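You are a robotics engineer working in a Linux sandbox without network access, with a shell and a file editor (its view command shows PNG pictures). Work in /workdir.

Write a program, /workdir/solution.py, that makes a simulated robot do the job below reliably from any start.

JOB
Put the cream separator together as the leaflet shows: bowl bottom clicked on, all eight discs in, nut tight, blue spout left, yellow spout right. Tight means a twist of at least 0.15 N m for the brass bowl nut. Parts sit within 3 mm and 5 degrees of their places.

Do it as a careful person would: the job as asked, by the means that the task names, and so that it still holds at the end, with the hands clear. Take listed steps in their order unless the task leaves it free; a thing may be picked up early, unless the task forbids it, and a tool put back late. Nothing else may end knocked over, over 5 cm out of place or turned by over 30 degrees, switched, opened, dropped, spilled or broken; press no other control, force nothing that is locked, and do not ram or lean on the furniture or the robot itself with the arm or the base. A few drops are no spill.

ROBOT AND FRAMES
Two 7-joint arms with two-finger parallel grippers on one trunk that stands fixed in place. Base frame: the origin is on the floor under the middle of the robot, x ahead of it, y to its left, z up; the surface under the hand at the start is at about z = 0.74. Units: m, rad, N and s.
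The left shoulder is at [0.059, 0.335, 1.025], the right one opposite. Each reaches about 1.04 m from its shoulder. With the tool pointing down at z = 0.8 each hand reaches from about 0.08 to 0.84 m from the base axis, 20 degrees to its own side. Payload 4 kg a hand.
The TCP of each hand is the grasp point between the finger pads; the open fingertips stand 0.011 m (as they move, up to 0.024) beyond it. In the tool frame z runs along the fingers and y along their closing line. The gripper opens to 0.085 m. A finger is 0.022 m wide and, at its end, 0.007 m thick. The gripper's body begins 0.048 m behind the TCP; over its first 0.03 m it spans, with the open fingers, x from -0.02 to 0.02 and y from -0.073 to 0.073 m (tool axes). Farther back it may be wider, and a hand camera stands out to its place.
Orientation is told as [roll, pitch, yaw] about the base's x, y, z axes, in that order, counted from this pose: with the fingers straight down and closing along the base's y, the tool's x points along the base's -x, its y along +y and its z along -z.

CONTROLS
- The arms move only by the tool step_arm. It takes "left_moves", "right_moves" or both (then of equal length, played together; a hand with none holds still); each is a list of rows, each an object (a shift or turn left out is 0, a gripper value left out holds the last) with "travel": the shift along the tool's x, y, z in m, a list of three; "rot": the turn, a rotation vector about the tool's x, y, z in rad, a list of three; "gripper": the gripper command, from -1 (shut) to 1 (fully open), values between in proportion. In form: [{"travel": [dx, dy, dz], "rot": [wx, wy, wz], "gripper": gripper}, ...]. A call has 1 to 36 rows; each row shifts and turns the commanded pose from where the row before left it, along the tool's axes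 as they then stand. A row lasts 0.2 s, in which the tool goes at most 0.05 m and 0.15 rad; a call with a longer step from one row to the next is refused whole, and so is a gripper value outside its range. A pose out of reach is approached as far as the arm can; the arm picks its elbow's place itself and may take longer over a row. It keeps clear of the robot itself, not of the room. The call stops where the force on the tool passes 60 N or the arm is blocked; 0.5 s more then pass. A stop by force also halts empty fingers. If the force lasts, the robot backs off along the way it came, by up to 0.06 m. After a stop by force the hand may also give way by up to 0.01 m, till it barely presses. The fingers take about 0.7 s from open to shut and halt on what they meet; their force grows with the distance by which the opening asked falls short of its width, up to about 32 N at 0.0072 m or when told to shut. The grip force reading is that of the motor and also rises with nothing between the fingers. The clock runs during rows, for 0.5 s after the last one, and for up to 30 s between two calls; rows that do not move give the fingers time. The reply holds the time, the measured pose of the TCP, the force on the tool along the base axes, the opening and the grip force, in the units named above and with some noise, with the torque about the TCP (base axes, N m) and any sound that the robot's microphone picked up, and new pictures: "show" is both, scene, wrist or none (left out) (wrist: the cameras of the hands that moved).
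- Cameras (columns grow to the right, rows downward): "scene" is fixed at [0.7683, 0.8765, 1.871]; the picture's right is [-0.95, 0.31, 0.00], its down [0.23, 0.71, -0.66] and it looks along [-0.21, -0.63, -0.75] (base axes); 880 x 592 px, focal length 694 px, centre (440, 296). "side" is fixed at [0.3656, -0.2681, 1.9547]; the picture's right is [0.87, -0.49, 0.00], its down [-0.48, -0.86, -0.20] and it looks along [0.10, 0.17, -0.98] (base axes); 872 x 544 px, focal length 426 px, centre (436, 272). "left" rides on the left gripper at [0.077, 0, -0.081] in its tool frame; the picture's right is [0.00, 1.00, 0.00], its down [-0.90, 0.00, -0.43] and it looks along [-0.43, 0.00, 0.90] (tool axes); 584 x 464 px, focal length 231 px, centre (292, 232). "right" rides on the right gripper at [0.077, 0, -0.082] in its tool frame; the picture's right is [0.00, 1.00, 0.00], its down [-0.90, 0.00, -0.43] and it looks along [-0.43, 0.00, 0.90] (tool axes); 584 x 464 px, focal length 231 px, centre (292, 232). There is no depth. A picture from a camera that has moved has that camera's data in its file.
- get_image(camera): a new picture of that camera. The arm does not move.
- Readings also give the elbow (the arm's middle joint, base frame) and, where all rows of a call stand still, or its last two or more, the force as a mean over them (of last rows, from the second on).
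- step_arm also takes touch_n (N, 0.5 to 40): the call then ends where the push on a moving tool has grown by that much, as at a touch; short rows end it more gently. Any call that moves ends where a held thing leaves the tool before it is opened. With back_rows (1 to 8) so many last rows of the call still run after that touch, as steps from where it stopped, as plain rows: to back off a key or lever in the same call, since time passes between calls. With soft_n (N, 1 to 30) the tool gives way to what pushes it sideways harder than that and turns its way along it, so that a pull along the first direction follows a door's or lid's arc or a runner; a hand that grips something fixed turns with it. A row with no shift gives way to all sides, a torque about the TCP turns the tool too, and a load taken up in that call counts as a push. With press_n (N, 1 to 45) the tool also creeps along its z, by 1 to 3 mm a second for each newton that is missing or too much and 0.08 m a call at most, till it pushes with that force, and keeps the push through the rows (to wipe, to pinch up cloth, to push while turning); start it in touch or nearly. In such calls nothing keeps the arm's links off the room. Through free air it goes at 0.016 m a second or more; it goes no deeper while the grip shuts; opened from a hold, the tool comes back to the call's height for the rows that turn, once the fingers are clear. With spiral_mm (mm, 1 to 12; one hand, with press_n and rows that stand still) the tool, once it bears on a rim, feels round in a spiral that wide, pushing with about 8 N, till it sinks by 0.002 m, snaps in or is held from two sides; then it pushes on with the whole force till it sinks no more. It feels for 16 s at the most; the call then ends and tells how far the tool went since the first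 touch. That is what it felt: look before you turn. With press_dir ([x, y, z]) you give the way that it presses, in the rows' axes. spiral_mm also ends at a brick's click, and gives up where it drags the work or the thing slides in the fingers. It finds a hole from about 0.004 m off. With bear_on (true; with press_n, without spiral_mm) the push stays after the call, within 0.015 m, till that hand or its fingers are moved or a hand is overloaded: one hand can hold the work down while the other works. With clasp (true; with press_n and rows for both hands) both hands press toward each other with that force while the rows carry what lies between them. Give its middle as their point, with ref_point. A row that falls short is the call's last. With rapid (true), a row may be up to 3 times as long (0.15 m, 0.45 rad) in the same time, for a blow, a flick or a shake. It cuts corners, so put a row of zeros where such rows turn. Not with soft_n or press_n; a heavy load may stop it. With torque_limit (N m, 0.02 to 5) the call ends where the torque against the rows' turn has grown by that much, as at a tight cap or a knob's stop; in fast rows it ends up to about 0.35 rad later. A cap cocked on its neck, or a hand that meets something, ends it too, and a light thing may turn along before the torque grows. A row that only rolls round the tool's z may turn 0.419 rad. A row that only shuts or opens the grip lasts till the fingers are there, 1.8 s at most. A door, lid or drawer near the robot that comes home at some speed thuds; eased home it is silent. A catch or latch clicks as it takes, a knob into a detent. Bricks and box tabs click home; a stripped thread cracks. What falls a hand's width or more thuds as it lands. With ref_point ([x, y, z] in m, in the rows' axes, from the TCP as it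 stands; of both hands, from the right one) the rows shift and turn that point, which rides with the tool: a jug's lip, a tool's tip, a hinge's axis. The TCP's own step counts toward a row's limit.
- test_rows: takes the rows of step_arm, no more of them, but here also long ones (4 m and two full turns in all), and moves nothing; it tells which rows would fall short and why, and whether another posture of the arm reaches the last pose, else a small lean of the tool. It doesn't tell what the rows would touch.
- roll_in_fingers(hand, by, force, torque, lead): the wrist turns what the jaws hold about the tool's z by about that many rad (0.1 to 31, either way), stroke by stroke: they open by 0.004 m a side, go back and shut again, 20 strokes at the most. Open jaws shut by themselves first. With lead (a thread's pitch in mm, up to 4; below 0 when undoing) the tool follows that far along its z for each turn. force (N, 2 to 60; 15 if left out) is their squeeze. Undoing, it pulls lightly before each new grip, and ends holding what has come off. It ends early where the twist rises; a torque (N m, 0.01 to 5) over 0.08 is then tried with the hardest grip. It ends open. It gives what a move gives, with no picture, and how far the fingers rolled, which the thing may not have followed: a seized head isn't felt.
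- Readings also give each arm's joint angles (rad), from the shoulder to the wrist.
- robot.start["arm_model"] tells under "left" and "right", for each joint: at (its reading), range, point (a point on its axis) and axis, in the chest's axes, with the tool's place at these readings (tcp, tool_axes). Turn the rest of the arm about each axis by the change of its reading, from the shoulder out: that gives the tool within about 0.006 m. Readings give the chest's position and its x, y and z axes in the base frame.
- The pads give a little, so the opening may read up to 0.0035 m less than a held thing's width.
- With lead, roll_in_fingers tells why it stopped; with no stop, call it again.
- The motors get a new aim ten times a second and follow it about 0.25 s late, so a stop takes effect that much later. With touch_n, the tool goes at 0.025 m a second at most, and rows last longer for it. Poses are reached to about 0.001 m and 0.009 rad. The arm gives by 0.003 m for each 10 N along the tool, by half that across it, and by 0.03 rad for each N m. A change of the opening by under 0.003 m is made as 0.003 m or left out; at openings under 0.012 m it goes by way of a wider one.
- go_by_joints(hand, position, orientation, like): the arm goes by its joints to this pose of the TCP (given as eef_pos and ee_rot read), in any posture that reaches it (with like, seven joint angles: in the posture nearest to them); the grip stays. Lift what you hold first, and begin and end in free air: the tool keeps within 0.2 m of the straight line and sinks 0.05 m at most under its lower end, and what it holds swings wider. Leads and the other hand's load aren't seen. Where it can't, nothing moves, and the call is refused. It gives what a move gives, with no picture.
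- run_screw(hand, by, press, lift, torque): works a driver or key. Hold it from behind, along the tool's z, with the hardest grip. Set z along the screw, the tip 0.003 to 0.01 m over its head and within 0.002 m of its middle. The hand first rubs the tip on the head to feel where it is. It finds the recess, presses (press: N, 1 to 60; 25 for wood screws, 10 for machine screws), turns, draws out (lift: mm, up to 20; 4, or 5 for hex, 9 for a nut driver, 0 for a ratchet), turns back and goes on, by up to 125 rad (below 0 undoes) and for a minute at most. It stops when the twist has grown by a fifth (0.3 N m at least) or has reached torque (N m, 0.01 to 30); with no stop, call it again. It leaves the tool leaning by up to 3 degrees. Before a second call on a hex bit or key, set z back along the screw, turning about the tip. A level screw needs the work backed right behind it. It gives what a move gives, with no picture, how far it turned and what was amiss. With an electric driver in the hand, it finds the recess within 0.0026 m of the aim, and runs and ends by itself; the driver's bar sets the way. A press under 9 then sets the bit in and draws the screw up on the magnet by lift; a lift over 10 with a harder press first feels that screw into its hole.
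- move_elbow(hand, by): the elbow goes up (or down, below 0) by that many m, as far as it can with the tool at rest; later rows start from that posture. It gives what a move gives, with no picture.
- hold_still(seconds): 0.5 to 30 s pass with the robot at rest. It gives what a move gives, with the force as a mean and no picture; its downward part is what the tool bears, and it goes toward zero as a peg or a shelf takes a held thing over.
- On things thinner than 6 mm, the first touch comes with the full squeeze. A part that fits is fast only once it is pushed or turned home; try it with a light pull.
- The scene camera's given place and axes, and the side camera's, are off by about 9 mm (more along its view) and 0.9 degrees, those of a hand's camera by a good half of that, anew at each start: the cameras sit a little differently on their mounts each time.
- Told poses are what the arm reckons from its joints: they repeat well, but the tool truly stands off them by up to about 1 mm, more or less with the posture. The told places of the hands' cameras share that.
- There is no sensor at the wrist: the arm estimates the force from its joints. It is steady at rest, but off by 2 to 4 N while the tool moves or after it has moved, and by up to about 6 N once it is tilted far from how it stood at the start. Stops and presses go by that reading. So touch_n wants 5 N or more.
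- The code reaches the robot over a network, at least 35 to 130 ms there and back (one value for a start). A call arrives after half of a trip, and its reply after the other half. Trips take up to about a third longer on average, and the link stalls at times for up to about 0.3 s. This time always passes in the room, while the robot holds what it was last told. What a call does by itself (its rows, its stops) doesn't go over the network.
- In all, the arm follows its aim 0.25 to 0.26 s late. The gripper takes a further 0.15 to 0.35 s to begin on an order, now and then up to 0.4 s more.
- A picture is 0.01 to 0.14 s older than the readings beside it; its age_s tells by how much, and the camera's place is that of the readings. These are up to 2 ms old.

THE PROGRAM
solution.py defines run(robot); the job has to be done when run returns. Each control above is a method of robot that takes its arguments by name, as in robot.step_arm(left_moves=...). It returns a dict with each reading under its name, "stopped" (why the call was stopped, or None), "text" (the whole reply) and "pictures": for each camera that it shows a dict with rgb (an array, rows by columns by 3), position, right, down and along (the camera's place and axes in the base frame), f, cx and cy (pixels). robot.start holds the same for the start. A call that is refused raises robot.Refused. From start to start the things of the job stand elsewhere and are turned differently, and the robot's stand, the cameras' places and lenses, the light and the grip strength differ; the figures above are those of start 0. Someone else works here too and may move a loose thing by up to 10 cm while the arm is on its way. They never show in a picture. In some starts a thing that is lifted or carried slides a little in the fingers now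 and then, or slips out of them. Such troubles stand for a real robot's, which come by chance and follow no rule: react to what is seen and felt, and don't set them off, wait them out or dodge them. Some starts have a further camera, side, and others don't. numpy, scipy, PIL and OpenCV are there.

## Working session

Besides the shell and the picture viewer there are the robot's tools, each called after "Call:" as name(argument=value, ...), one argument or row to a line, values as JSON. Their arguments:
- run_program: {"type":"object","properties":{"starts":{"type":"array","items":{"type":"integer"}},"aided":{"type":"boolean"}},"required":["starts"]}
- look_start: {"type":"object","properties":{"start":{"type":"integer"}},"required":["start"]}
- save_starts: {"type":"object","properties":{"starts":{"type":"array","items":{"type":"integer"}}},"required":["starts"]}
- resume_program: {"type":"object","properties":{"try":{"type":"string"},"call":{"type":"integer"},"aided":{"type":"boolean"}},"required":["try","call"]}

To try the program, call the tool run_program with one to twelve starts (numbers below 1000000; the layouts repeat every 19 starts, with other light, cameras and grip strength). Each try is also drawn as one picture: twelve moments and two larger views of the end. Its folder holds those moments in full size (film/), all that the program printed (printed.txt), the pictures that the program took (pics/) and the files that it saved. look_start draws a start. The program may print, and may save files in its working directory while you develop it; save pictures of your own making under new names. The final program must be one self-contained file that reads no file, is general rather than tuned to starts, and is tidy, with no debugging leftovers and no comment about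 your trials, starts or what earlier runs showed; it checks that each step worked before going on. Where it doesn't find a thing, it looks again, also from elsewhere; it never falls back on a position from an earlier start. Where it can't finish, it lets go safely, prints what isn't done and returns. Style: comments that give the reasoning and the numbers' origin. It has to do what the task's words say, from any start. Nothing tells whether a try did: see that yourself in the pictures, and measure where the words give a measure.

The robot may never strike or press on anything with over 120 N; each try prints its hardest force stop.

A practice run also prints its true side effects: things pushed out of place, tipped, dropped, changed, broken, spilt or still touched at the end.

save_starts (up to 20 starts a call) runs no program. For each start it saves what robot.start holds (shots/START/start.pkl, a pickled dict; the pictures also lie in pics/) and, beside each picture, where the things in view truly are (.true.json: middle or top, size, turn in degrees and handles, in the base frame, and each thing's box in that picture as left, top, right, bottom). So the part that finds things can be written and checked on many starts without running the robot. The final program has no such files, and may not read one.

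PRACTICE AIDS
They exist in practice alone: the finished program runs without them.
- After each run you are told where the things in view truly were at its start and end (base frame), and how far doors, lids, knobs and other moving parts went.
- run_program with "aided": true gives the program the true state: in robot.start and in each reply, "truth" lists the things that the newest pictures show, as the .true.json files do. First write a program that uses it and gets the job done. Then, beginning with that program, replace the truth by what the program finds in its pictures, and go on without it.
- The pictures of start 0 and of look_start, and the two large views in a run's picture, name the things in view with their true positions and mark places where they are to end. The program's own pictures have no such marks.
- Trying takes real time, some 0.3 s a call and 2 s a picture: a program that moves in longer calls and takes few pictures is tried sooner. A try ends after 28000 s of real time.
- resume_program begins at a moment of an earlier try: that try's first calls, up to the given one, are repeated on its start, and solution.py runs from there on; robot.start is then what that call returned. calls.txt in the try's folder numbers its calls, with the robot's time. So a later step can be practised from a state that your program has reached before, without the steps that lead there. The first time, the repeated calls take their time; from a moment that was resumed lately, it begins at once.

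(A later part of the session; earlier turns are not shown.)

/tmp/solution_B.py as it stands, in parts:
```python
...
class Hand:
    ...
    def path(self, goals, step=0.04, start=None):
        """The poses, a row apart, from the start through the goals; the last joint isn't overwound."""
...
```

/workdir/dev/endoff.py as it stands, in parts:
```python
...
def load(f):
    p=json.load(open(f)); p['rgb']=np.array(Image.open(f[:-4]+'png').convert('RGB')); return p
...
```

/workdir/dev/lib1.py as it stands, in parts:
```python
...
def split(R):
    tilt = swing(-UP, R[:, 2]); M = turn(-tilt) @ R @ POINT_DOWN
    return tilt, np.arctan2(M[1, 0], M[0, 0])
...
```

Call:
run_program(
  starts=[212,213,214,215,216,217,218,220,222,223],
  aided=false,
)

```text
start 212: the program ran to its end; ended at 1353 s after 830 calls; force stops 0; side effects: none; picture: runs/043_start212/film.png
truly, at the start (base frame, m): red rubber ring middle [0.681, 0.457, 0.748], turned -86.0 degrees; separator disc middle [0.454, 0.115, 0.753], turned -58.0 degrees; separator disc middle [0.454, 0.216, 0.753], turned 122.0 degrees; separator disc middle [0.446, 0.348, 0.753], turned -88.0 degrees; separator disc middle [0.441, 0.444, 0.753], turned -133.0 degrees; separator disc middle [0.566, 0.141, 0.753], turned -130.0 degrees; separator disc middle [0.562, 0.24, 0.753], turned -80.0 degrees; separator disc middle [0.565, 0.34, 0.753], turned -79.0 degrees; separator disc middle [0.553, 0.473, 0.753], turned -51.0 degrees; white top disc middle [0.773, 0.256, 0.758], turned -5.0 degrees; separator bowl hood middle [0.672, 0.273, 0.784], turned -66.0 degrees; blue skim spout middle [0.488, -0.188, 0.786], turned -80.0 degrees; yellow cream spout middle [0.567, -0.351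, 0.756], turned 22.0 degrees; white float chamber middle [0.729, -0.17, 0.76], turned -171.0 degrees; red float middle [0.78, -0.006, 0.75], turned -122.0 degrees; steel milk tank middle [0.876, -0.356, 0.773], turned 166.0 degrees
truly, at the end (base frame, m): red rubber ring middle [0.638, 0.02, 0.817], turned -96.0 degrees; separator disc middle [0.638, 0.02, 0.842], turned 92.0 degrees; separator disc middle [0.638, 0.02, 0.859], turned -102.0 degrees; separator disc middle [0.639, 0.02, 0.871], turned -149.0 degrees; separator disc middle [0.639, 0.02, 0.848], turned -113.0 degrees; separator disc middle [0.638, 0.02, 0.853], turned -93.0 degrees; separator disc middle [0.639, 0.02, 0.865], turned -82.0 degrees; white top disc middle [0.639, 0.02, 0.882], turned -20.0 degrees; separator bowl hood middle [0.639, 0.02, 0.864], turned -96.0 degrees; blue skim spout middle [0.638, 0.047, 0.846], turned -91.0 degrees; yellow cream spout middle [0.637, -0.009, 0.902], turned -89.0 degrees; white float chamber middle [0.638, 0.019, 0.932], turned -173.0 degrees; red float middle [0.637, 0.02, 0.935], turned -137.0 degrees; steel milk tank middle [0.638, 0.021, 0.979], turned -150.0 degrees; black tap plug middle [0.638, 0.021, 0.995], turned -24.0 degrees; separator bowl bottom middle [0.638, 0.02, 0.862], turned -134.0 degrees
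disc: the disc has been moved
yellow spout: the yellow spout hangs on the rim
yellow spout: the yellow spout hangs on the rim
float: the float isn't seen to have reached its seat
The separator is put together.

start 213: the program ran to its end; ended at 1229 s after 750 calls; force stops 0; side effects: none; picture: runs/043_start213/film.png
truly, at the start (base frame, m): red rubber ring middle [0.628, 0.366, 0.742], turned -131.0 degrees; separator disc middle [0.364, 0.092, 0.753], turned 4.0 degrees; separator disc middle [0.369, 0.202, 0.753], turned -92.0 degrees; separator disc middle [0.344, 0.291, 0.753], turned -93.0 degrees; separator disc middle [0.342, 0.398, 0.753], turned -89.0 degrees; separator disc middle [0.467, 0.081, 0.753], turned -138.0 degrees; separator disc middle [0.463, 0.189, 0.753], turned -95.0 degrees; separator disc middle [0.463, 0.294, 0.753], turned -95.0 degrees; separator disc middle [0.486, 0.431, 0.753], turned -88.0 degrees; white top disc middle [0.671, 0.202, 0.758], turned 163.0 degrees; separator bowl hood middle [0.561, 0.203, 0.784], turned 97.0 degrees; blue skim spout middle [0.415, -0.191, 0.786], turned -2.0 degrees; yellow cream spout middle [0.434, -0.477, 0.756], turned -158.0 degrees; white float chamber middle [0.729, -0.186, 0.76], turned -85.0 degrees; red float middle [0.592, -0.182, 0.75], turned -80.0 degrees; steel milk tank middle [0.623, -0.409, 0.773], turned 90.0 degrees
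truly, at the end (base frame, m): red rubber ring middle [0.538, -0.03, 0.817], turned -171.0 degrees; separator disc middle [0.538, -0.03, 0.836], turned 8.0 degrees; separator disc middle [0.539, -0.03, 0.848], turned -152.0 degrees; separator disc middle [0.538, -0.03, 0.859], turned -153.0 degrees; separator disc middle [0.538, -0.03, 0.871], turned -149.0 degrees; separator disc middle [0.539, -0.03, 0.83], turned -143.0 degrees; separator disc middle [0.538, -0.03, 0.842], turned -155.0 degrees; separator disc middle [0.538, -0.03, 0.853], turned -156.0 degrees; separator disc middle [0.539, -0.03, 0.865], turned -148.0 degrees; white top disc middle [0.539, -0.03, 0.882], turned 164.0 degrees; separator bowl hood middle [0.538, -0.031, 0.864], turned 37.0 degrees; blue skim spout middle [0.536, -0.003, 0.846], turned -88.0 degrees; yellow cream spout middle [0.537, -0.058, 0.902], turned -92.0 degrees; white float chamber middle [0.537, -0.03, 0.932], turned -86.0 degrees; red float middle [0.538, -0.03, 0.935], turned -36.0 degrees; steel milk tank middle [0.537, -0.03, 0.979], turned 90.0 degrees
The separator is put together.

start 214: the program ran to its end; ended at 1463 s after 855 calls; force stops 0; side effects: none; picture: runs/043_start214/film.png
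truly, at the start (base frame, m): red rubber ring middle [0.695, 0.303, 0.742], turned 74.0 degrees; separator disc middle [0.374, 0.039, 0.753], turned -92.0 degrees; separator disc middle [0.388, 0.128, 0.753], turned -85.0 degrees; separator disc middle [0.401, 0.242, 0.753], turned -92.0 degrees; separator disc middle [0.447, 0.421, 0.753], turned -126.0 degrees; separator disc middle [0.519, 0.054, 0.753], turned -14.0 degrees; separator disc middle [0.487, 0.149, 0.753], turned -89.0 degrees; separator disc middle [0.505, 0.231, 0.753], turned -90.0 degrees; separator disc middle [0.49, 0.319, 0.753], turned -59.0 degrees; white top disc middle [0.71, 0.122, 0.758], turned -41.0 degrees; separator bowl hood middle [0.593, 0.185, 0.784], turned -90.0 degrees; blue skim spout middle [0.427, -0.235, 0.786], turned -96.0 degrees; yellow cream spout middle [0.504, -0.533, 0.756], turned 95.0 degrees; white float chamber middle [0.811, -0.192, 0.76], turned -139.0 degrees; red float middle [0.631, -0.231, 0.75], turned -137.0 degrees; steel milk tank middle [0.694, -0.466, 0.773], turned 38.0 degrees
truly, at the end (base frame, m): red rubber ring middle [0.589, -0.08, 0.817], turned 30.0 degrees; separator disc middle [0.588, -0.08, 0.836], turned -83.0 degrees; separator disc middle [0.587, -0.08, 0.848], turned -85.0 degrees; separator disc middle [0.587, -0.08, 0.859], turned -93.0 degrees; separator disc middle [0.588, -0.081, 0.871], turned -141.0 degrees; separator disc middle [0.589, -0.08, 0.83], turned -8.0 degrees; separator disc middle [0.588, -0.08, 0.842], turned -85.0 degrees; separator disc middle [0.588, -0.081, 0.853], turned -120.0 degrees; separator disc middle [0.588, -0.081, 0.865], turned -100.0 degrees; white top disc middle [0.588, -0.08, 0.882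], turned -102.0 degrees; separator bowl hood middle [0.588, -0.081, 0.864], turned -135.0 degrees; blue skim spout middle [0.589, -0.052, 0.846], turned -91.0 degrees; yellow cream spout middle [0.585, -0.107, 0.902], turned -94.0 degrees; white float chamber middle [0.587, -0.08, 0.932], turned -137.0 degrees; red float middle [0.587, -0.08, 0.935], turned -78.0 degrees; steel milk tank middle [0.587, -0.08, 0.979], turned 80.0 degrees
rubber ring: the fingers shut to 0 mm, which isn't the rubber ring
rubber ring: not where it was: rubber ring
tank: stopped in row 19 (right hand): the held thing left the tool; the commanded pose is now the measured one
The separator is put together.

start 215: the program ran to its end; ended at 1251 s after 752 calls; force stops 0; side effects: none; picture: runs/043_start215/film.png
truly, at the start (base frame, m): red rubber ring middle [0.507, 0.478, 0.742], turned -77.0 degrees; separator disc middle [0.259, 0.1, 0.753], turned 23.0 degrees; separator disc middle [0.301, 0.19, 0.753], turned -87.0 degrees; separator disc middle [0.307, 0.293, 0.753], turned -96.0 degrees; separator disc middle [0.314, 0.424, 0.753], turned 82.0 degrees; separator disc middle [0.361, 0.046, 0.753], turned -90.0 degrees; separator disc middle [0.389, 0.179, 0.753], turned -113.0 degrees; separator disc middle [0.39, 0.29, 0.753], turned -90.0 degrees; separator disc middle [0.405, 0.374, 0.753], turned -90.0 degrees; white top disc middle [0.577, 0.236, 0.758], turned -86.0 degrees; separator bowl hood middle [0.493, 0.235, 0.784], turned -90.0 degrees; blue skim spout middle [0.365, -0.243, 0.786], turned 70.0 degrees; yellow cream spout middle [0.388, -0.5, 0.756], turned 76.0 degrees; white float chamber middle [0.613, -0.207, 0.76], turned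 116.0 degrees; red float middle [0.674, -0.05, 0.75], turned 120.0 degrees; steel milk tank middle [0.587, -0.447, 0.773], turned 57.0 degrees
truly, at the end (base frame, m): red rubber ring middle [0.488, -0.03, 0.817], turned -103.0 degrees; separator disc middle [0.488, -0.03, 0.842], turned 23.0 degrees; separator disc middle [0.488, -0.03, 0.848], turned -87.0 degrees; separator disc middle [0.488, -0.03, 0.859], turned -96.0 degrees; separator disc middle [0.487, -0.03, 0.871], turned 38.0 degrees; separator disc middle [0.489, -0.03, 0.83], turned -82.0 degrees; separator disc middle [0.488, -0.03, 0.836], turned -174.0 degrees; separator disc middle [0.488, -0.03, 0.853], turned -150.0 degrees; separator disc middle [0.489, -0.03, 0.865], turned -150.0 degrees; white top disc middle [0.489, -0.03, 0.882], turned -137.0 degrees; separator bowl hood middle [0.488, -0.03, 0.864], turned -150.0 degrees; blue skim spout middle [0.489, -0.001, 0.846], turned -91.0 degrees; yellow cream spout middle [0.489, -0.056, 0.902], turned -88.0 degrees; white float chamber middle [0.488, -0.029, 0.932], turned 134.0 degrees; red float middle [0.487, -0.029, 0.935], turned -179.0 degrees; steel milk tank middle [0.488, -0.029, 0.979], turned 56.0 degrees
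disc: stopped in row 4 (left hand): the held thing left the tool; the commanded pose is now the measured one
The separator is put together.

start 216: the program ran to its end; ended at 1276 s after 781 calls; force stops 0; side effects: none; picture: runs/043_start216/film.png
truly, at the start (base frame, m): red rubber ring middle [0.617, 0.406, 0.742], turned -137.0 degrees; separator disc middle [0.363, 0.085, 0.753], turned 93.0 degrees; separator disc middle [0.367, 0.181, 0.753], turned -97.0 degrees; separator disc middle [0.362, 0.293, 0.753], turned -98.0 degrees; separator disc middle [0.354, 0.391, 0.753], turned 19.0 degrees; separator disc middle [0.45, 0.086, 0.753], turned -89.0 degrees; separator disc middle [0.46, 0.191, 0.753], turned -87.0 degrees; separator disc middle [0.455, 0.291, 0.753], turned -92.0 degrees; separator disc middle [0.446, 0.426, 0.753], turned -80.0 degrees; white top disc middle [0.677, 0.249, 0.758], turned 86.0 degrees; separator bowl hood middle [0.555, 0.241, 0.784], turned -95.0 degrees; blue skim spout middle [0.394, -0.2, 0.786], turned 107.0 degrees; yellow cream spout middle [0.425, -0.444, 0.756], turned 22.0 degrees; white float chamber middle [0.768, -0.032, 0.76], turned 126.0 degrees; red float middle [0.545, -0.152, 0.75], turned -67.0 degrees; steel milk tank middle [0.66, -0.312, 0.773], turned 10.0 degrees
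truly, at the end (base frame, m): red rubber ring middle [0.538, -0.03, 0.817], turned 166.0 degrees; separator disc middle [0.538, -0.03, 0.836], turned 97.0 degrees; separator disc middle [0.538, -0.03, 0.848], turned -157.0 degrees; separator disc middle [0.538, -0.03, 0.859], turned -94.0 degrees; separator disc middle [0.538, -0.03, 0.865], turned -37.0 degrees; separator disc middle [0.538, -0.03, 0.83], turned -84.0 degrees; separator disc middle [0.538, -0.03, 0.842], turned -147.0 degrees; separator disc middle [0.539, -0.03, 0.853], turned -152.0 degrees; separator disc middle [0.538, -0.03, 0.871], turned -139.0 degrees; white top disc middle [0.538, -0.03, 0.882], turned 27.0 degrees; separator bowl hood middle [0.538, -0.031, 0.864], turned -156.0 degrees; blue skim spout middle [0.537, -0.003, 0.846], turned -88.0 degrees; yellow cream spout middle [0.538, -0.058, 0.902], turned -92.0 degrees; white float chamber middle [0.538, -0.031, 0.932], turned 126.0 degrees; steel milk tank middle [0.537, -0.031, 0.979], turned 11.0 degrees; black tap plug middle [0.537, -0.031, 0.995], turned 49.0 degrees
disc: the fingers shut to 0 mm, which isn't the disc
disc: not where it was: disc
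The separator is put together.

start 217: the program ran to its end; ended at 1414 s after 854 calls; force stops 0; side effects: none; picture: runs/043_start217/film.png
truly, at the start (base frame, m): red rubber ring middle [0.546, 0.29, 0.745], turned 3.0 degrees; separator disc middle [0.364, 0.038, 0.753], turned -114.0 degrees; separator disc middle [0.367, 0.144, 0.753], turned -88.0 degrees; separator disc middle [0.373, 0.23, 0.753], turned -90.0 degrees; separator disc middle [0.372, 0.316, 0.753], turned -96.0 degrees; separator disc middle [0.463, 0.039, 0.753], turned -84.0 degrees; separator disc middle [0.456, 0.144, 0.753], turned -89.0 degrees; separator disc middle [0.456, 0.272, 0.753], turned -95.0 degrees; separator disc middle [0.523, 0.464, 0.753], turned 33.0 degrees; white top disc middle [0.604, 0.174, 0.758], turned -79.0 degrees; separator bowl hood middle [0.655, 0.334, 0.784], turned -149.0 degrees; blue skim spout middle [0.394, -0.282, 0.786], turned -79.0 degrees; yellow cream spout middle [0.405, -0.498, 0.756], turned -125.0 degrees; white float chamber middle [0.654, -0.18, 0.76], turned 92.0 degrees; red float middle [0.539, -0.313, 0.75], turned -168.0 degrees; steel milk tank middle [0.642, -0.461, 0.773], turned -117.0 degrees
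truly, at the end (base frame, m): red rubber ring middle [0.538, -0.08, 0.818], turned 29.0 degrees; separator disc middle [0.538, -0.081, 0.836], turned -113.0 degrees; separator disc middle [0.538, -0.081, 0.848], turned -89.0 degrees; separator disc middle [0.539, -0.081, 0.853], turned -89.0 degrees; separator disc middle [0.538, -0.081, 0.865], turned -141.0 degrees; separator disc middle [0.539, -0.08, 0.83], turned -86.0 degrees; separator disc middle [0.538, -0.081, 0.842], turned -89.0 degrees; separator disc middle [0.538, -0.081, 0.859], turned -140.0 degrees; separator disc middle [0.538, -0.081, 0.871], turned 2.0 degrees; white top disc middle [0.538, -0.081, 0.882], turned -97.0 degrees; separator bowl hood middle [0.538, -0.08, 0.864], turned 151.0 degrees; blue skim spout middle [0.539, -0.052, 0.846], turned -92.0 degrees; yellow cream spout middle [0.538, -0.107, 0.902], turned -90.0 degrees; white float chamber middle [0.538, -0.08, 0.932], turned 91.0 degrees; steel milk tank middle [0.538, -0.079, 0.979], turned -118.0 degrees; black tap plug middle [0.539, -0.079, 0.995], turned -4.0 degrees
bowl bottom: the bowl bottom has been moved
bowl bottom: no way is found to pick up the bowl bottom
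top disc: not where it was: top disc
bowl bottom: no way is found to pick up the bowl bottom
The separator is put together.

start 218: the program ran to its end; ended at 1300 s after 783 calls; force stops 0; side effects: none; picture: runs/043_start218/film.png
truly, at the start (base frame, m): red rubber ring middle [0.692, 0.381, 0.742], turned 15.0 degrees; separator disc middle [0.474, 0.017, 0.753], turned 17.0 degrees; separator disc middle [0.409, 0.114, 0.753], turned -52.0 degrees; separator disc middle [0.401, 0.228, 0.753], turned -108.0 degrees; separator disc middle [0.413, 0.324, 0.753], turned -90.0 degrees; separator disc middle [0.599, 0.097, 0.753], turned -108.0 degrees; separator disc middle [0.501, 0.128, 0.753], turned -94.0 degrees; separator disc middle [0.494, 0.225, 0.753], turned -90.0 degrees; separator disc middle [0.496, 0.31, 0.753], turned -91.0 degrees; white top disc middle [0.717, 0.198, 0.758], turned -34.0 degrees; separator bowl hood middle [0.444, 0.417, 0.784], turned 18.0 degrees; blue skim spout middle [0.456, -0.255, 0.786], turned -84.0 degrees; yellow cream spout middle [0.488, -0.46, 0.756], turned 36.0 degrees; white float chamber middle [0.635, -0.265, 0.76], turned 7.0 degrees; red float middle [0.697, -0.15, 0.75], turned -14.0 degrees; steel milk tank middle [0.699, -0.538, 0.773], turned -167.0 degrees
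truly, at the end (base frame, m): red rubber ring middle [0.588, -0.08, 0.818], turned -18.0 degrees; separator disc middle [0.588, -0.081, 0.83], turned 16.0 degrees; separator disc middle [0.588, -0.08, 0.848], turned -53.0 degrees; separator disc middle [0.587, -0.08, 0.859], turned -114.0 degrees; separator disc middle [0.588, -0.08, 0.871], turned -75.0 degrees; separator disc middle [0.588, -0.08, 0.836], turned -106.0 degrees; separator disc middle [0.588, -0.08, 0.842], turned -95.0 degrees; separator disc middle [0.588, -0.08, 0.853], turned -90.0 degrees; separator disc middle [0.588, -0.08, 0.865], turned -128.0 degrees; white top disc middle [0.587, -0.08, 0.882], turned -58.0 degrees; separator bowl hood middle [0.587, -0.079, 0.864], turned -29.0 degrees; blue skim spout middle [0.587, -0.053, 0.846], turned -88.0 degrees; yellow cream spout middle [0.588, -0.108, 0.902], turned -92.0 degrees; white float chamber middle [0.588, -0.081, 0.932], turned 7.0 degrees; red float middle [0.588, -0.081, 0.935], turned 46.0 degrees; steel milk tank middle [0.587, -0.081, 0.979], turned -125.0 degrees
The separator is put together.

start 220: the program ran to its end; ended at 1275 s after 764 calls; force stops 0; side effects: none; picture: runs/043_start220/film.png
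truly, at the start (base frame, m): red rubber ring middle [0.651, 0.507, 0.742], turned 108.0 degrees; separator disc middle [0.438, 0.099, 0.753], turned 47.0 degrees; separator disc middle [0.464, 0.19, 0.753], turned -92.0 degrees; separator disc middle [0.477, 0.286, 0.753], turned -2.0 degrees; separator disc middle [0.444, 0.542, 0.753], turned -174.0 degrees; separator disc middle [0.558, 0.118, 0.753], turned -34.0 degrees; separator disc middle [0.628, 0.225, 0.753], turned -97.0 degrees; separator disc middle [0.555, 0.331, 0.753], turned -90.0 degrees; separator disc middle [0.482, 0.435, 0.753], turned -128.0 degrees; white top disc middle [0.74, 0.327, 0.758], turned -165.0 degrees; separator bowl hood middle [0.775, 0.456, 0.784], turned -144.0 degrees; blue skim spout middle [0.483, -0.177, 0.786], turned -79.0 degrees; yellow cream spout middle [0.502, -0.464, 0.756], turned 24.0 degrees; white float chamber middle [0.67, -0.185, 0.76], turned -82.0 degrees; red float middle [0.809, -0.058, 0.75], turned -179.0 degrees; steel milk tank middle [0.709, -0.354, 0.773], turned -99.0 degrees
truly, at the end (base frame, m): red rubber ring middle [0.638, 0.02, 0.818], turned 89.0 degrees; separator disc middle [0.639, 0.02, 0.842], turned 83.0 degrees; separator disc middle [0.638, 0.02, 0.848], turned -107.0 degrees; separator disc middle [0.639, 0.019, 0.853], turned -18.0 degrees; separator disc middle [0.638, 0.02, 0.871], turned 155.0 degrees; separator disc middle [0.639, 0.02, 0.83], turned -50.0 degrees; separator disc middle [0.638, 0.02, 0.836], turned -113.0 degrees; separator disc middle [0.638, 0.02, 0.859], turned -105.0 degrees; separator disc middle [0.639, 0.02, 0.865], turned -143.0 degrees; white top disc middle [0.638, 0.02, 0.882], turned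 -173.0 degrees; separator bowl hood middle [0.638, 0.02, 0.864], turned 171.0 degrees; blue skim spout middle [0.637, 0.047, 0.846], turned -87.0 degrees; yellow cream spout middle [0.638, -0.007, 0.902], turned -90.0 degrees; white float chamber middle [0.638, 0.02, 0.932], turned -97.0 degrees; red float middle [0.637, 0.02, 0.935], turned -178.0 degrees; steel milk tank middle [0.637, 0.019, 0.979], turned -112.0 degrees
The separator is put together.

start 222: the program ran to its end; ended at 1296 s after 775 calls; force stops 0; side effects: none; picture: runs/043_start222/film.png
truly, at the start (base frame, m): red rubber ring middle [0.6, 0.341, 0.748], turned 40.0 degrees; separator disc middle [0.375, 0.089, 0.753], turned -90.0 degrees; separator disc middle [0.342, 0.177, 0.753], turned -96.0 degrees; separator disc middle [0.336, 0.27, 0.753], turned 11.0 degrees; separator disc middle [0.327, 0.422, 0.753], turned -121.0 degrees; separator disc middle [0.468, 0.046, 0.753], turned 176.0 degrees; separator disc middle [0.456, 0.192, 0.753], turned -70.0 degrees; separator disc middle [0.43, 0.283, 0.753], turned -83.0 degrees; separator disc middle [0.429, 0.468, 0.753], turned 33.0 degrees; white top disc middle [0.644, 0.198, 0.758], turned 135.0 degrees; separator bowl hood middle [0.724, 0.008, 0.784], turned -67.0 degrees; blue skim spout middle [0.425, -0.241, 0.786], turned -96.0 degrees; yellow cream spout middle [0.396, -0.478, 0.756], turned 138.0 degrees; white float chamber middle [0.739, -0.148, 0.76], turned 129.0 degrees; red float middle [0.305, -0.061, 0.75], turned -115.0 degrees; steel milk tank middle [0.61, -0.394, 0.773], turned 93.0 degrees
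truly, at the end (base frame, m): red rubber ring middle [0.538, -0.03, 0.818], turned -8.0 degrees; separator disc middle [0.538, -0.03, 0.836], turned -83.0 degrees; separator disc middle [0.538, -0.03, 0.848], turned -97.0 degrees; separator disc middle [0.538, -0.03, 0.859], turned 11.0 degrees; separator disc middle [0.538, -0.03, 0.865], turned -171.0 degrees; separator disc middle [0.537, -0.031, 0.83], turned 177.0 degrees; separator disc middle [0.538, -0.03, 0.842], turned -128.0 degrees; separator disc middle [0.538, -0.031, 0.853], turned -142.0 degrees; separator disc middle [0.538, -0.03, 0.871], turned -28.0 degrees; white top disc middle [0.538, -0.03, 0.882], turned 75.0 degrees; separator bowl hood middle [0.539, -0.03, 0.864], turned -67.0 degrees; blue skim spout middle [0.537, -0.003, 0.846], turned -91.0 degrees; yellow cream spout middle [0.537, -0.057, 0.902], turned -89.0 degrees; white float chamber middle [0.537, -0.029, 0.932], turned 177.0 degrees; red float middle [0.537, -0.029, 0.935], turned -96.0 degrees; steel milk tank middle [0.538, -0.029, 0.979], turned 97.0 degrees
rubber ring: the rubber ring has been moved
The separator is put together.

start 223: the program ran to its end; ended at 1445 s after 913 calls; force stops 0; side effects: none; picture: runs/043_start223/film.png
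truly, at the start (base frame, m): red rubber ring middle [0.733, 0.278, 0.748], turned -31.0 degrees; separator disc middle [0.44, -0.034, 0.753], turned 68.0 degrees; separator disc middle [0.459, 0.089, 0.753], turned 25.0 degrees; separator disc middle [0.455, 0.179, 0.753], turned -4.0 degrees; separator disc middle [0.451, 0.279, 0.753], turned -113.0 degrees; separator disc middle [0.543, -0.034, 0.753], turned -29.0 degrees; separator disc middle [0.551, 0.093, 0.753], turned -95.0 degrees; separator disc middle [0.58, 0.225, 0.753], turned -100.0 degrees; separator disc middle [0.612, 0.384, 0.753], turned -72.0 degrees; white top disc middle [0.777, 0.163, 0.758], turned 176.0 degrees; separator bowl hood middle [0.664, 0.102, 0.784], turned -97.0 degrees; blue skim spout middle [0.542, -0.295, 0.786], turned -110.0 degrees; yellow cream spout middle [0.512, -0.509, 0.756], turned 26.0 degrees; white float chamber middle [0.838, -0.319, 0.76], turned 1.0 degrees; red float middle [0.872, -0.163, 0.75], turned -44.0 degrees; steel milk tank middle [0.745, -0.554, 0.773], turned -51.0 degrees
truly, at the end (base frame, m): red rubber ring middle [0.638, -0.13, 0.818], turned -65.0 degrees; separator disc middle [0.638, -0.13, 0.836], turned 70.0 degrees; separator disc middle [0.638, -0.13, 0.848], turned 22.0 degrees; separator disc middle [0.638, -0.13, 0.853], turned -49.0 degrees; separator disc middle [0.638, -0.13, 0.865], turned -173.0 degrees; separator disc middle [0.638, -0.131, 0.83], turned -33.0 degrees; separator disc middle [0.638, -0.13, 0.842], turned -97.0 degrees; separator disc middle [0.638, -0.131, 0.859], turned -141.0 degrees; separator disc middle [0.639, -0.131, 0.871], turned -113.0 degrees; white top disc middle [0.639, -0.131, 0.882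], turned 146.0 degrees; separator bowl hood middle [0.638, -0.13, 0.864], turned -96.0 degrees; blue skim spout middle [0.638, -0.102, 0.846], turned -88.0 degrees; yellow cream spout middle [0.638, -0.156, 0.902], turned -91.0 degrees; white float chamber middle [0.638, -0.13, 0.932], turned 46.0 degrees; red float middle [0.638, -0.129, 0.935], turned -45.0 degrees; steel milk tank middle [0.638, -0.13, 0.979], turned -36.0 degrees
rubber ring: not where it was: rubber ring
disc: stopped in row 3 (right hand): the held thing left the tool; the commanded pose is now the measured one
The separator is put together.
```

```bash
cd /workdir; cmp solution.py /tmp/solution_B.py && cmp solution.py runs/043_start212/solution.py && echo same; python3 - <<'E'
from PIL import Image, ImageDraw
import glob,os,json
S=[212,213,214,215,216,217,218,220,222,223]
M=Image.new('RGB',(400*5,250*2+318*2))
for i,s in enumerate(S):
    f=sorted(glob.glob(f'runs/043_start{s}/film/11_*.png'))[0]
    im=Image.open(f).convert('RGB').resize((400,250)); ImageDraw.Draw(im).text((5,5),str(s),fill=(255,0,0))
    M.paste(im,((i%5)*400,(i//5)*568))
    fs=sorted(glob.glob(f'runs/043_start{s}/pics/*.json'),key=lambda f:int(os.path.basename(f).split('_')[0]))
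    g=[f for f in fs[-14:] if json.load(open(f))['position'][2]>1.1][-1]
    im=Image.open(g[:-4]+'png').convert('RGB').resize((400,318)); ImageDraw.Draw(im).text((5,5),os.path.basename(g),fill=(0,255,0))
    M.paste(im,((i%5)*400,(i//5)*568+250))
M.save('/tmp/o.png')
E
grep -n -i "start [0-9]\|trial\|debug\|pickle\|open(" solution.py | head
```

```text
same
671:    trials = []
673:        trial = replace(thing, pose=start @ thing.pose)
674:        adjust([trial], views, freedom, others, (3 if trials else 5, 3, 2, 1.5, 1.5), about)
675:        fit = match(trial, views, others)
676:        doubt = 0.15 * ramp(norm(trial.skin - thing.skin).max(), 0.5 * MM, 5 * MM)
677:        trials.append((fit - doubt, fit, trial.pose))
678:    _, fit, thing.pose = max(trials, key=lambda trial: trial[0])
693:    kind, trials = replace(thing.kind, solids=thing.kind.solids[:1]), []
696:        trials.append((match(alone, views, [replace(thing, pose=pose), *others], turns), alone.pose))
697:    fit, pose = max(trials, key=lambda pair: pair[0])
```

View /tmp/o.png

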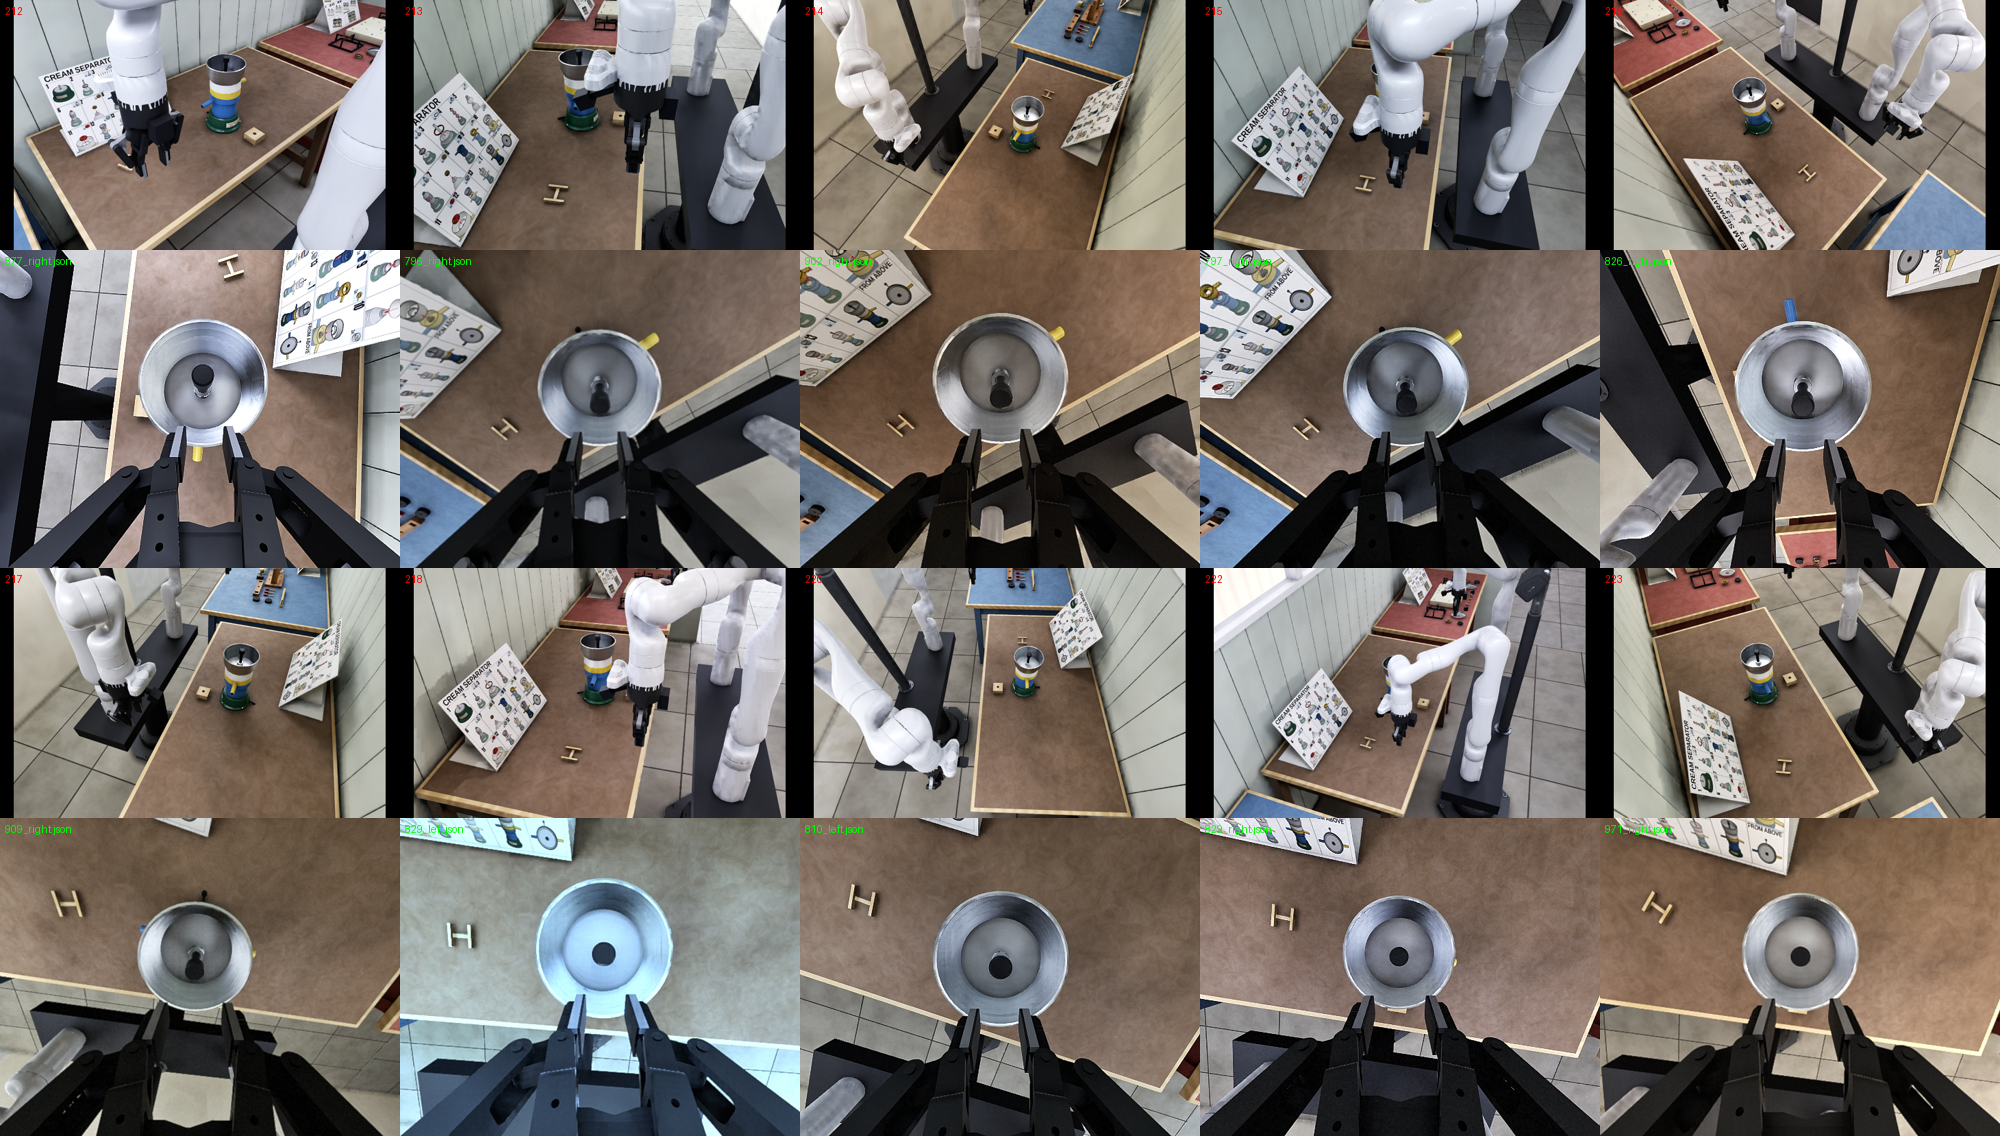

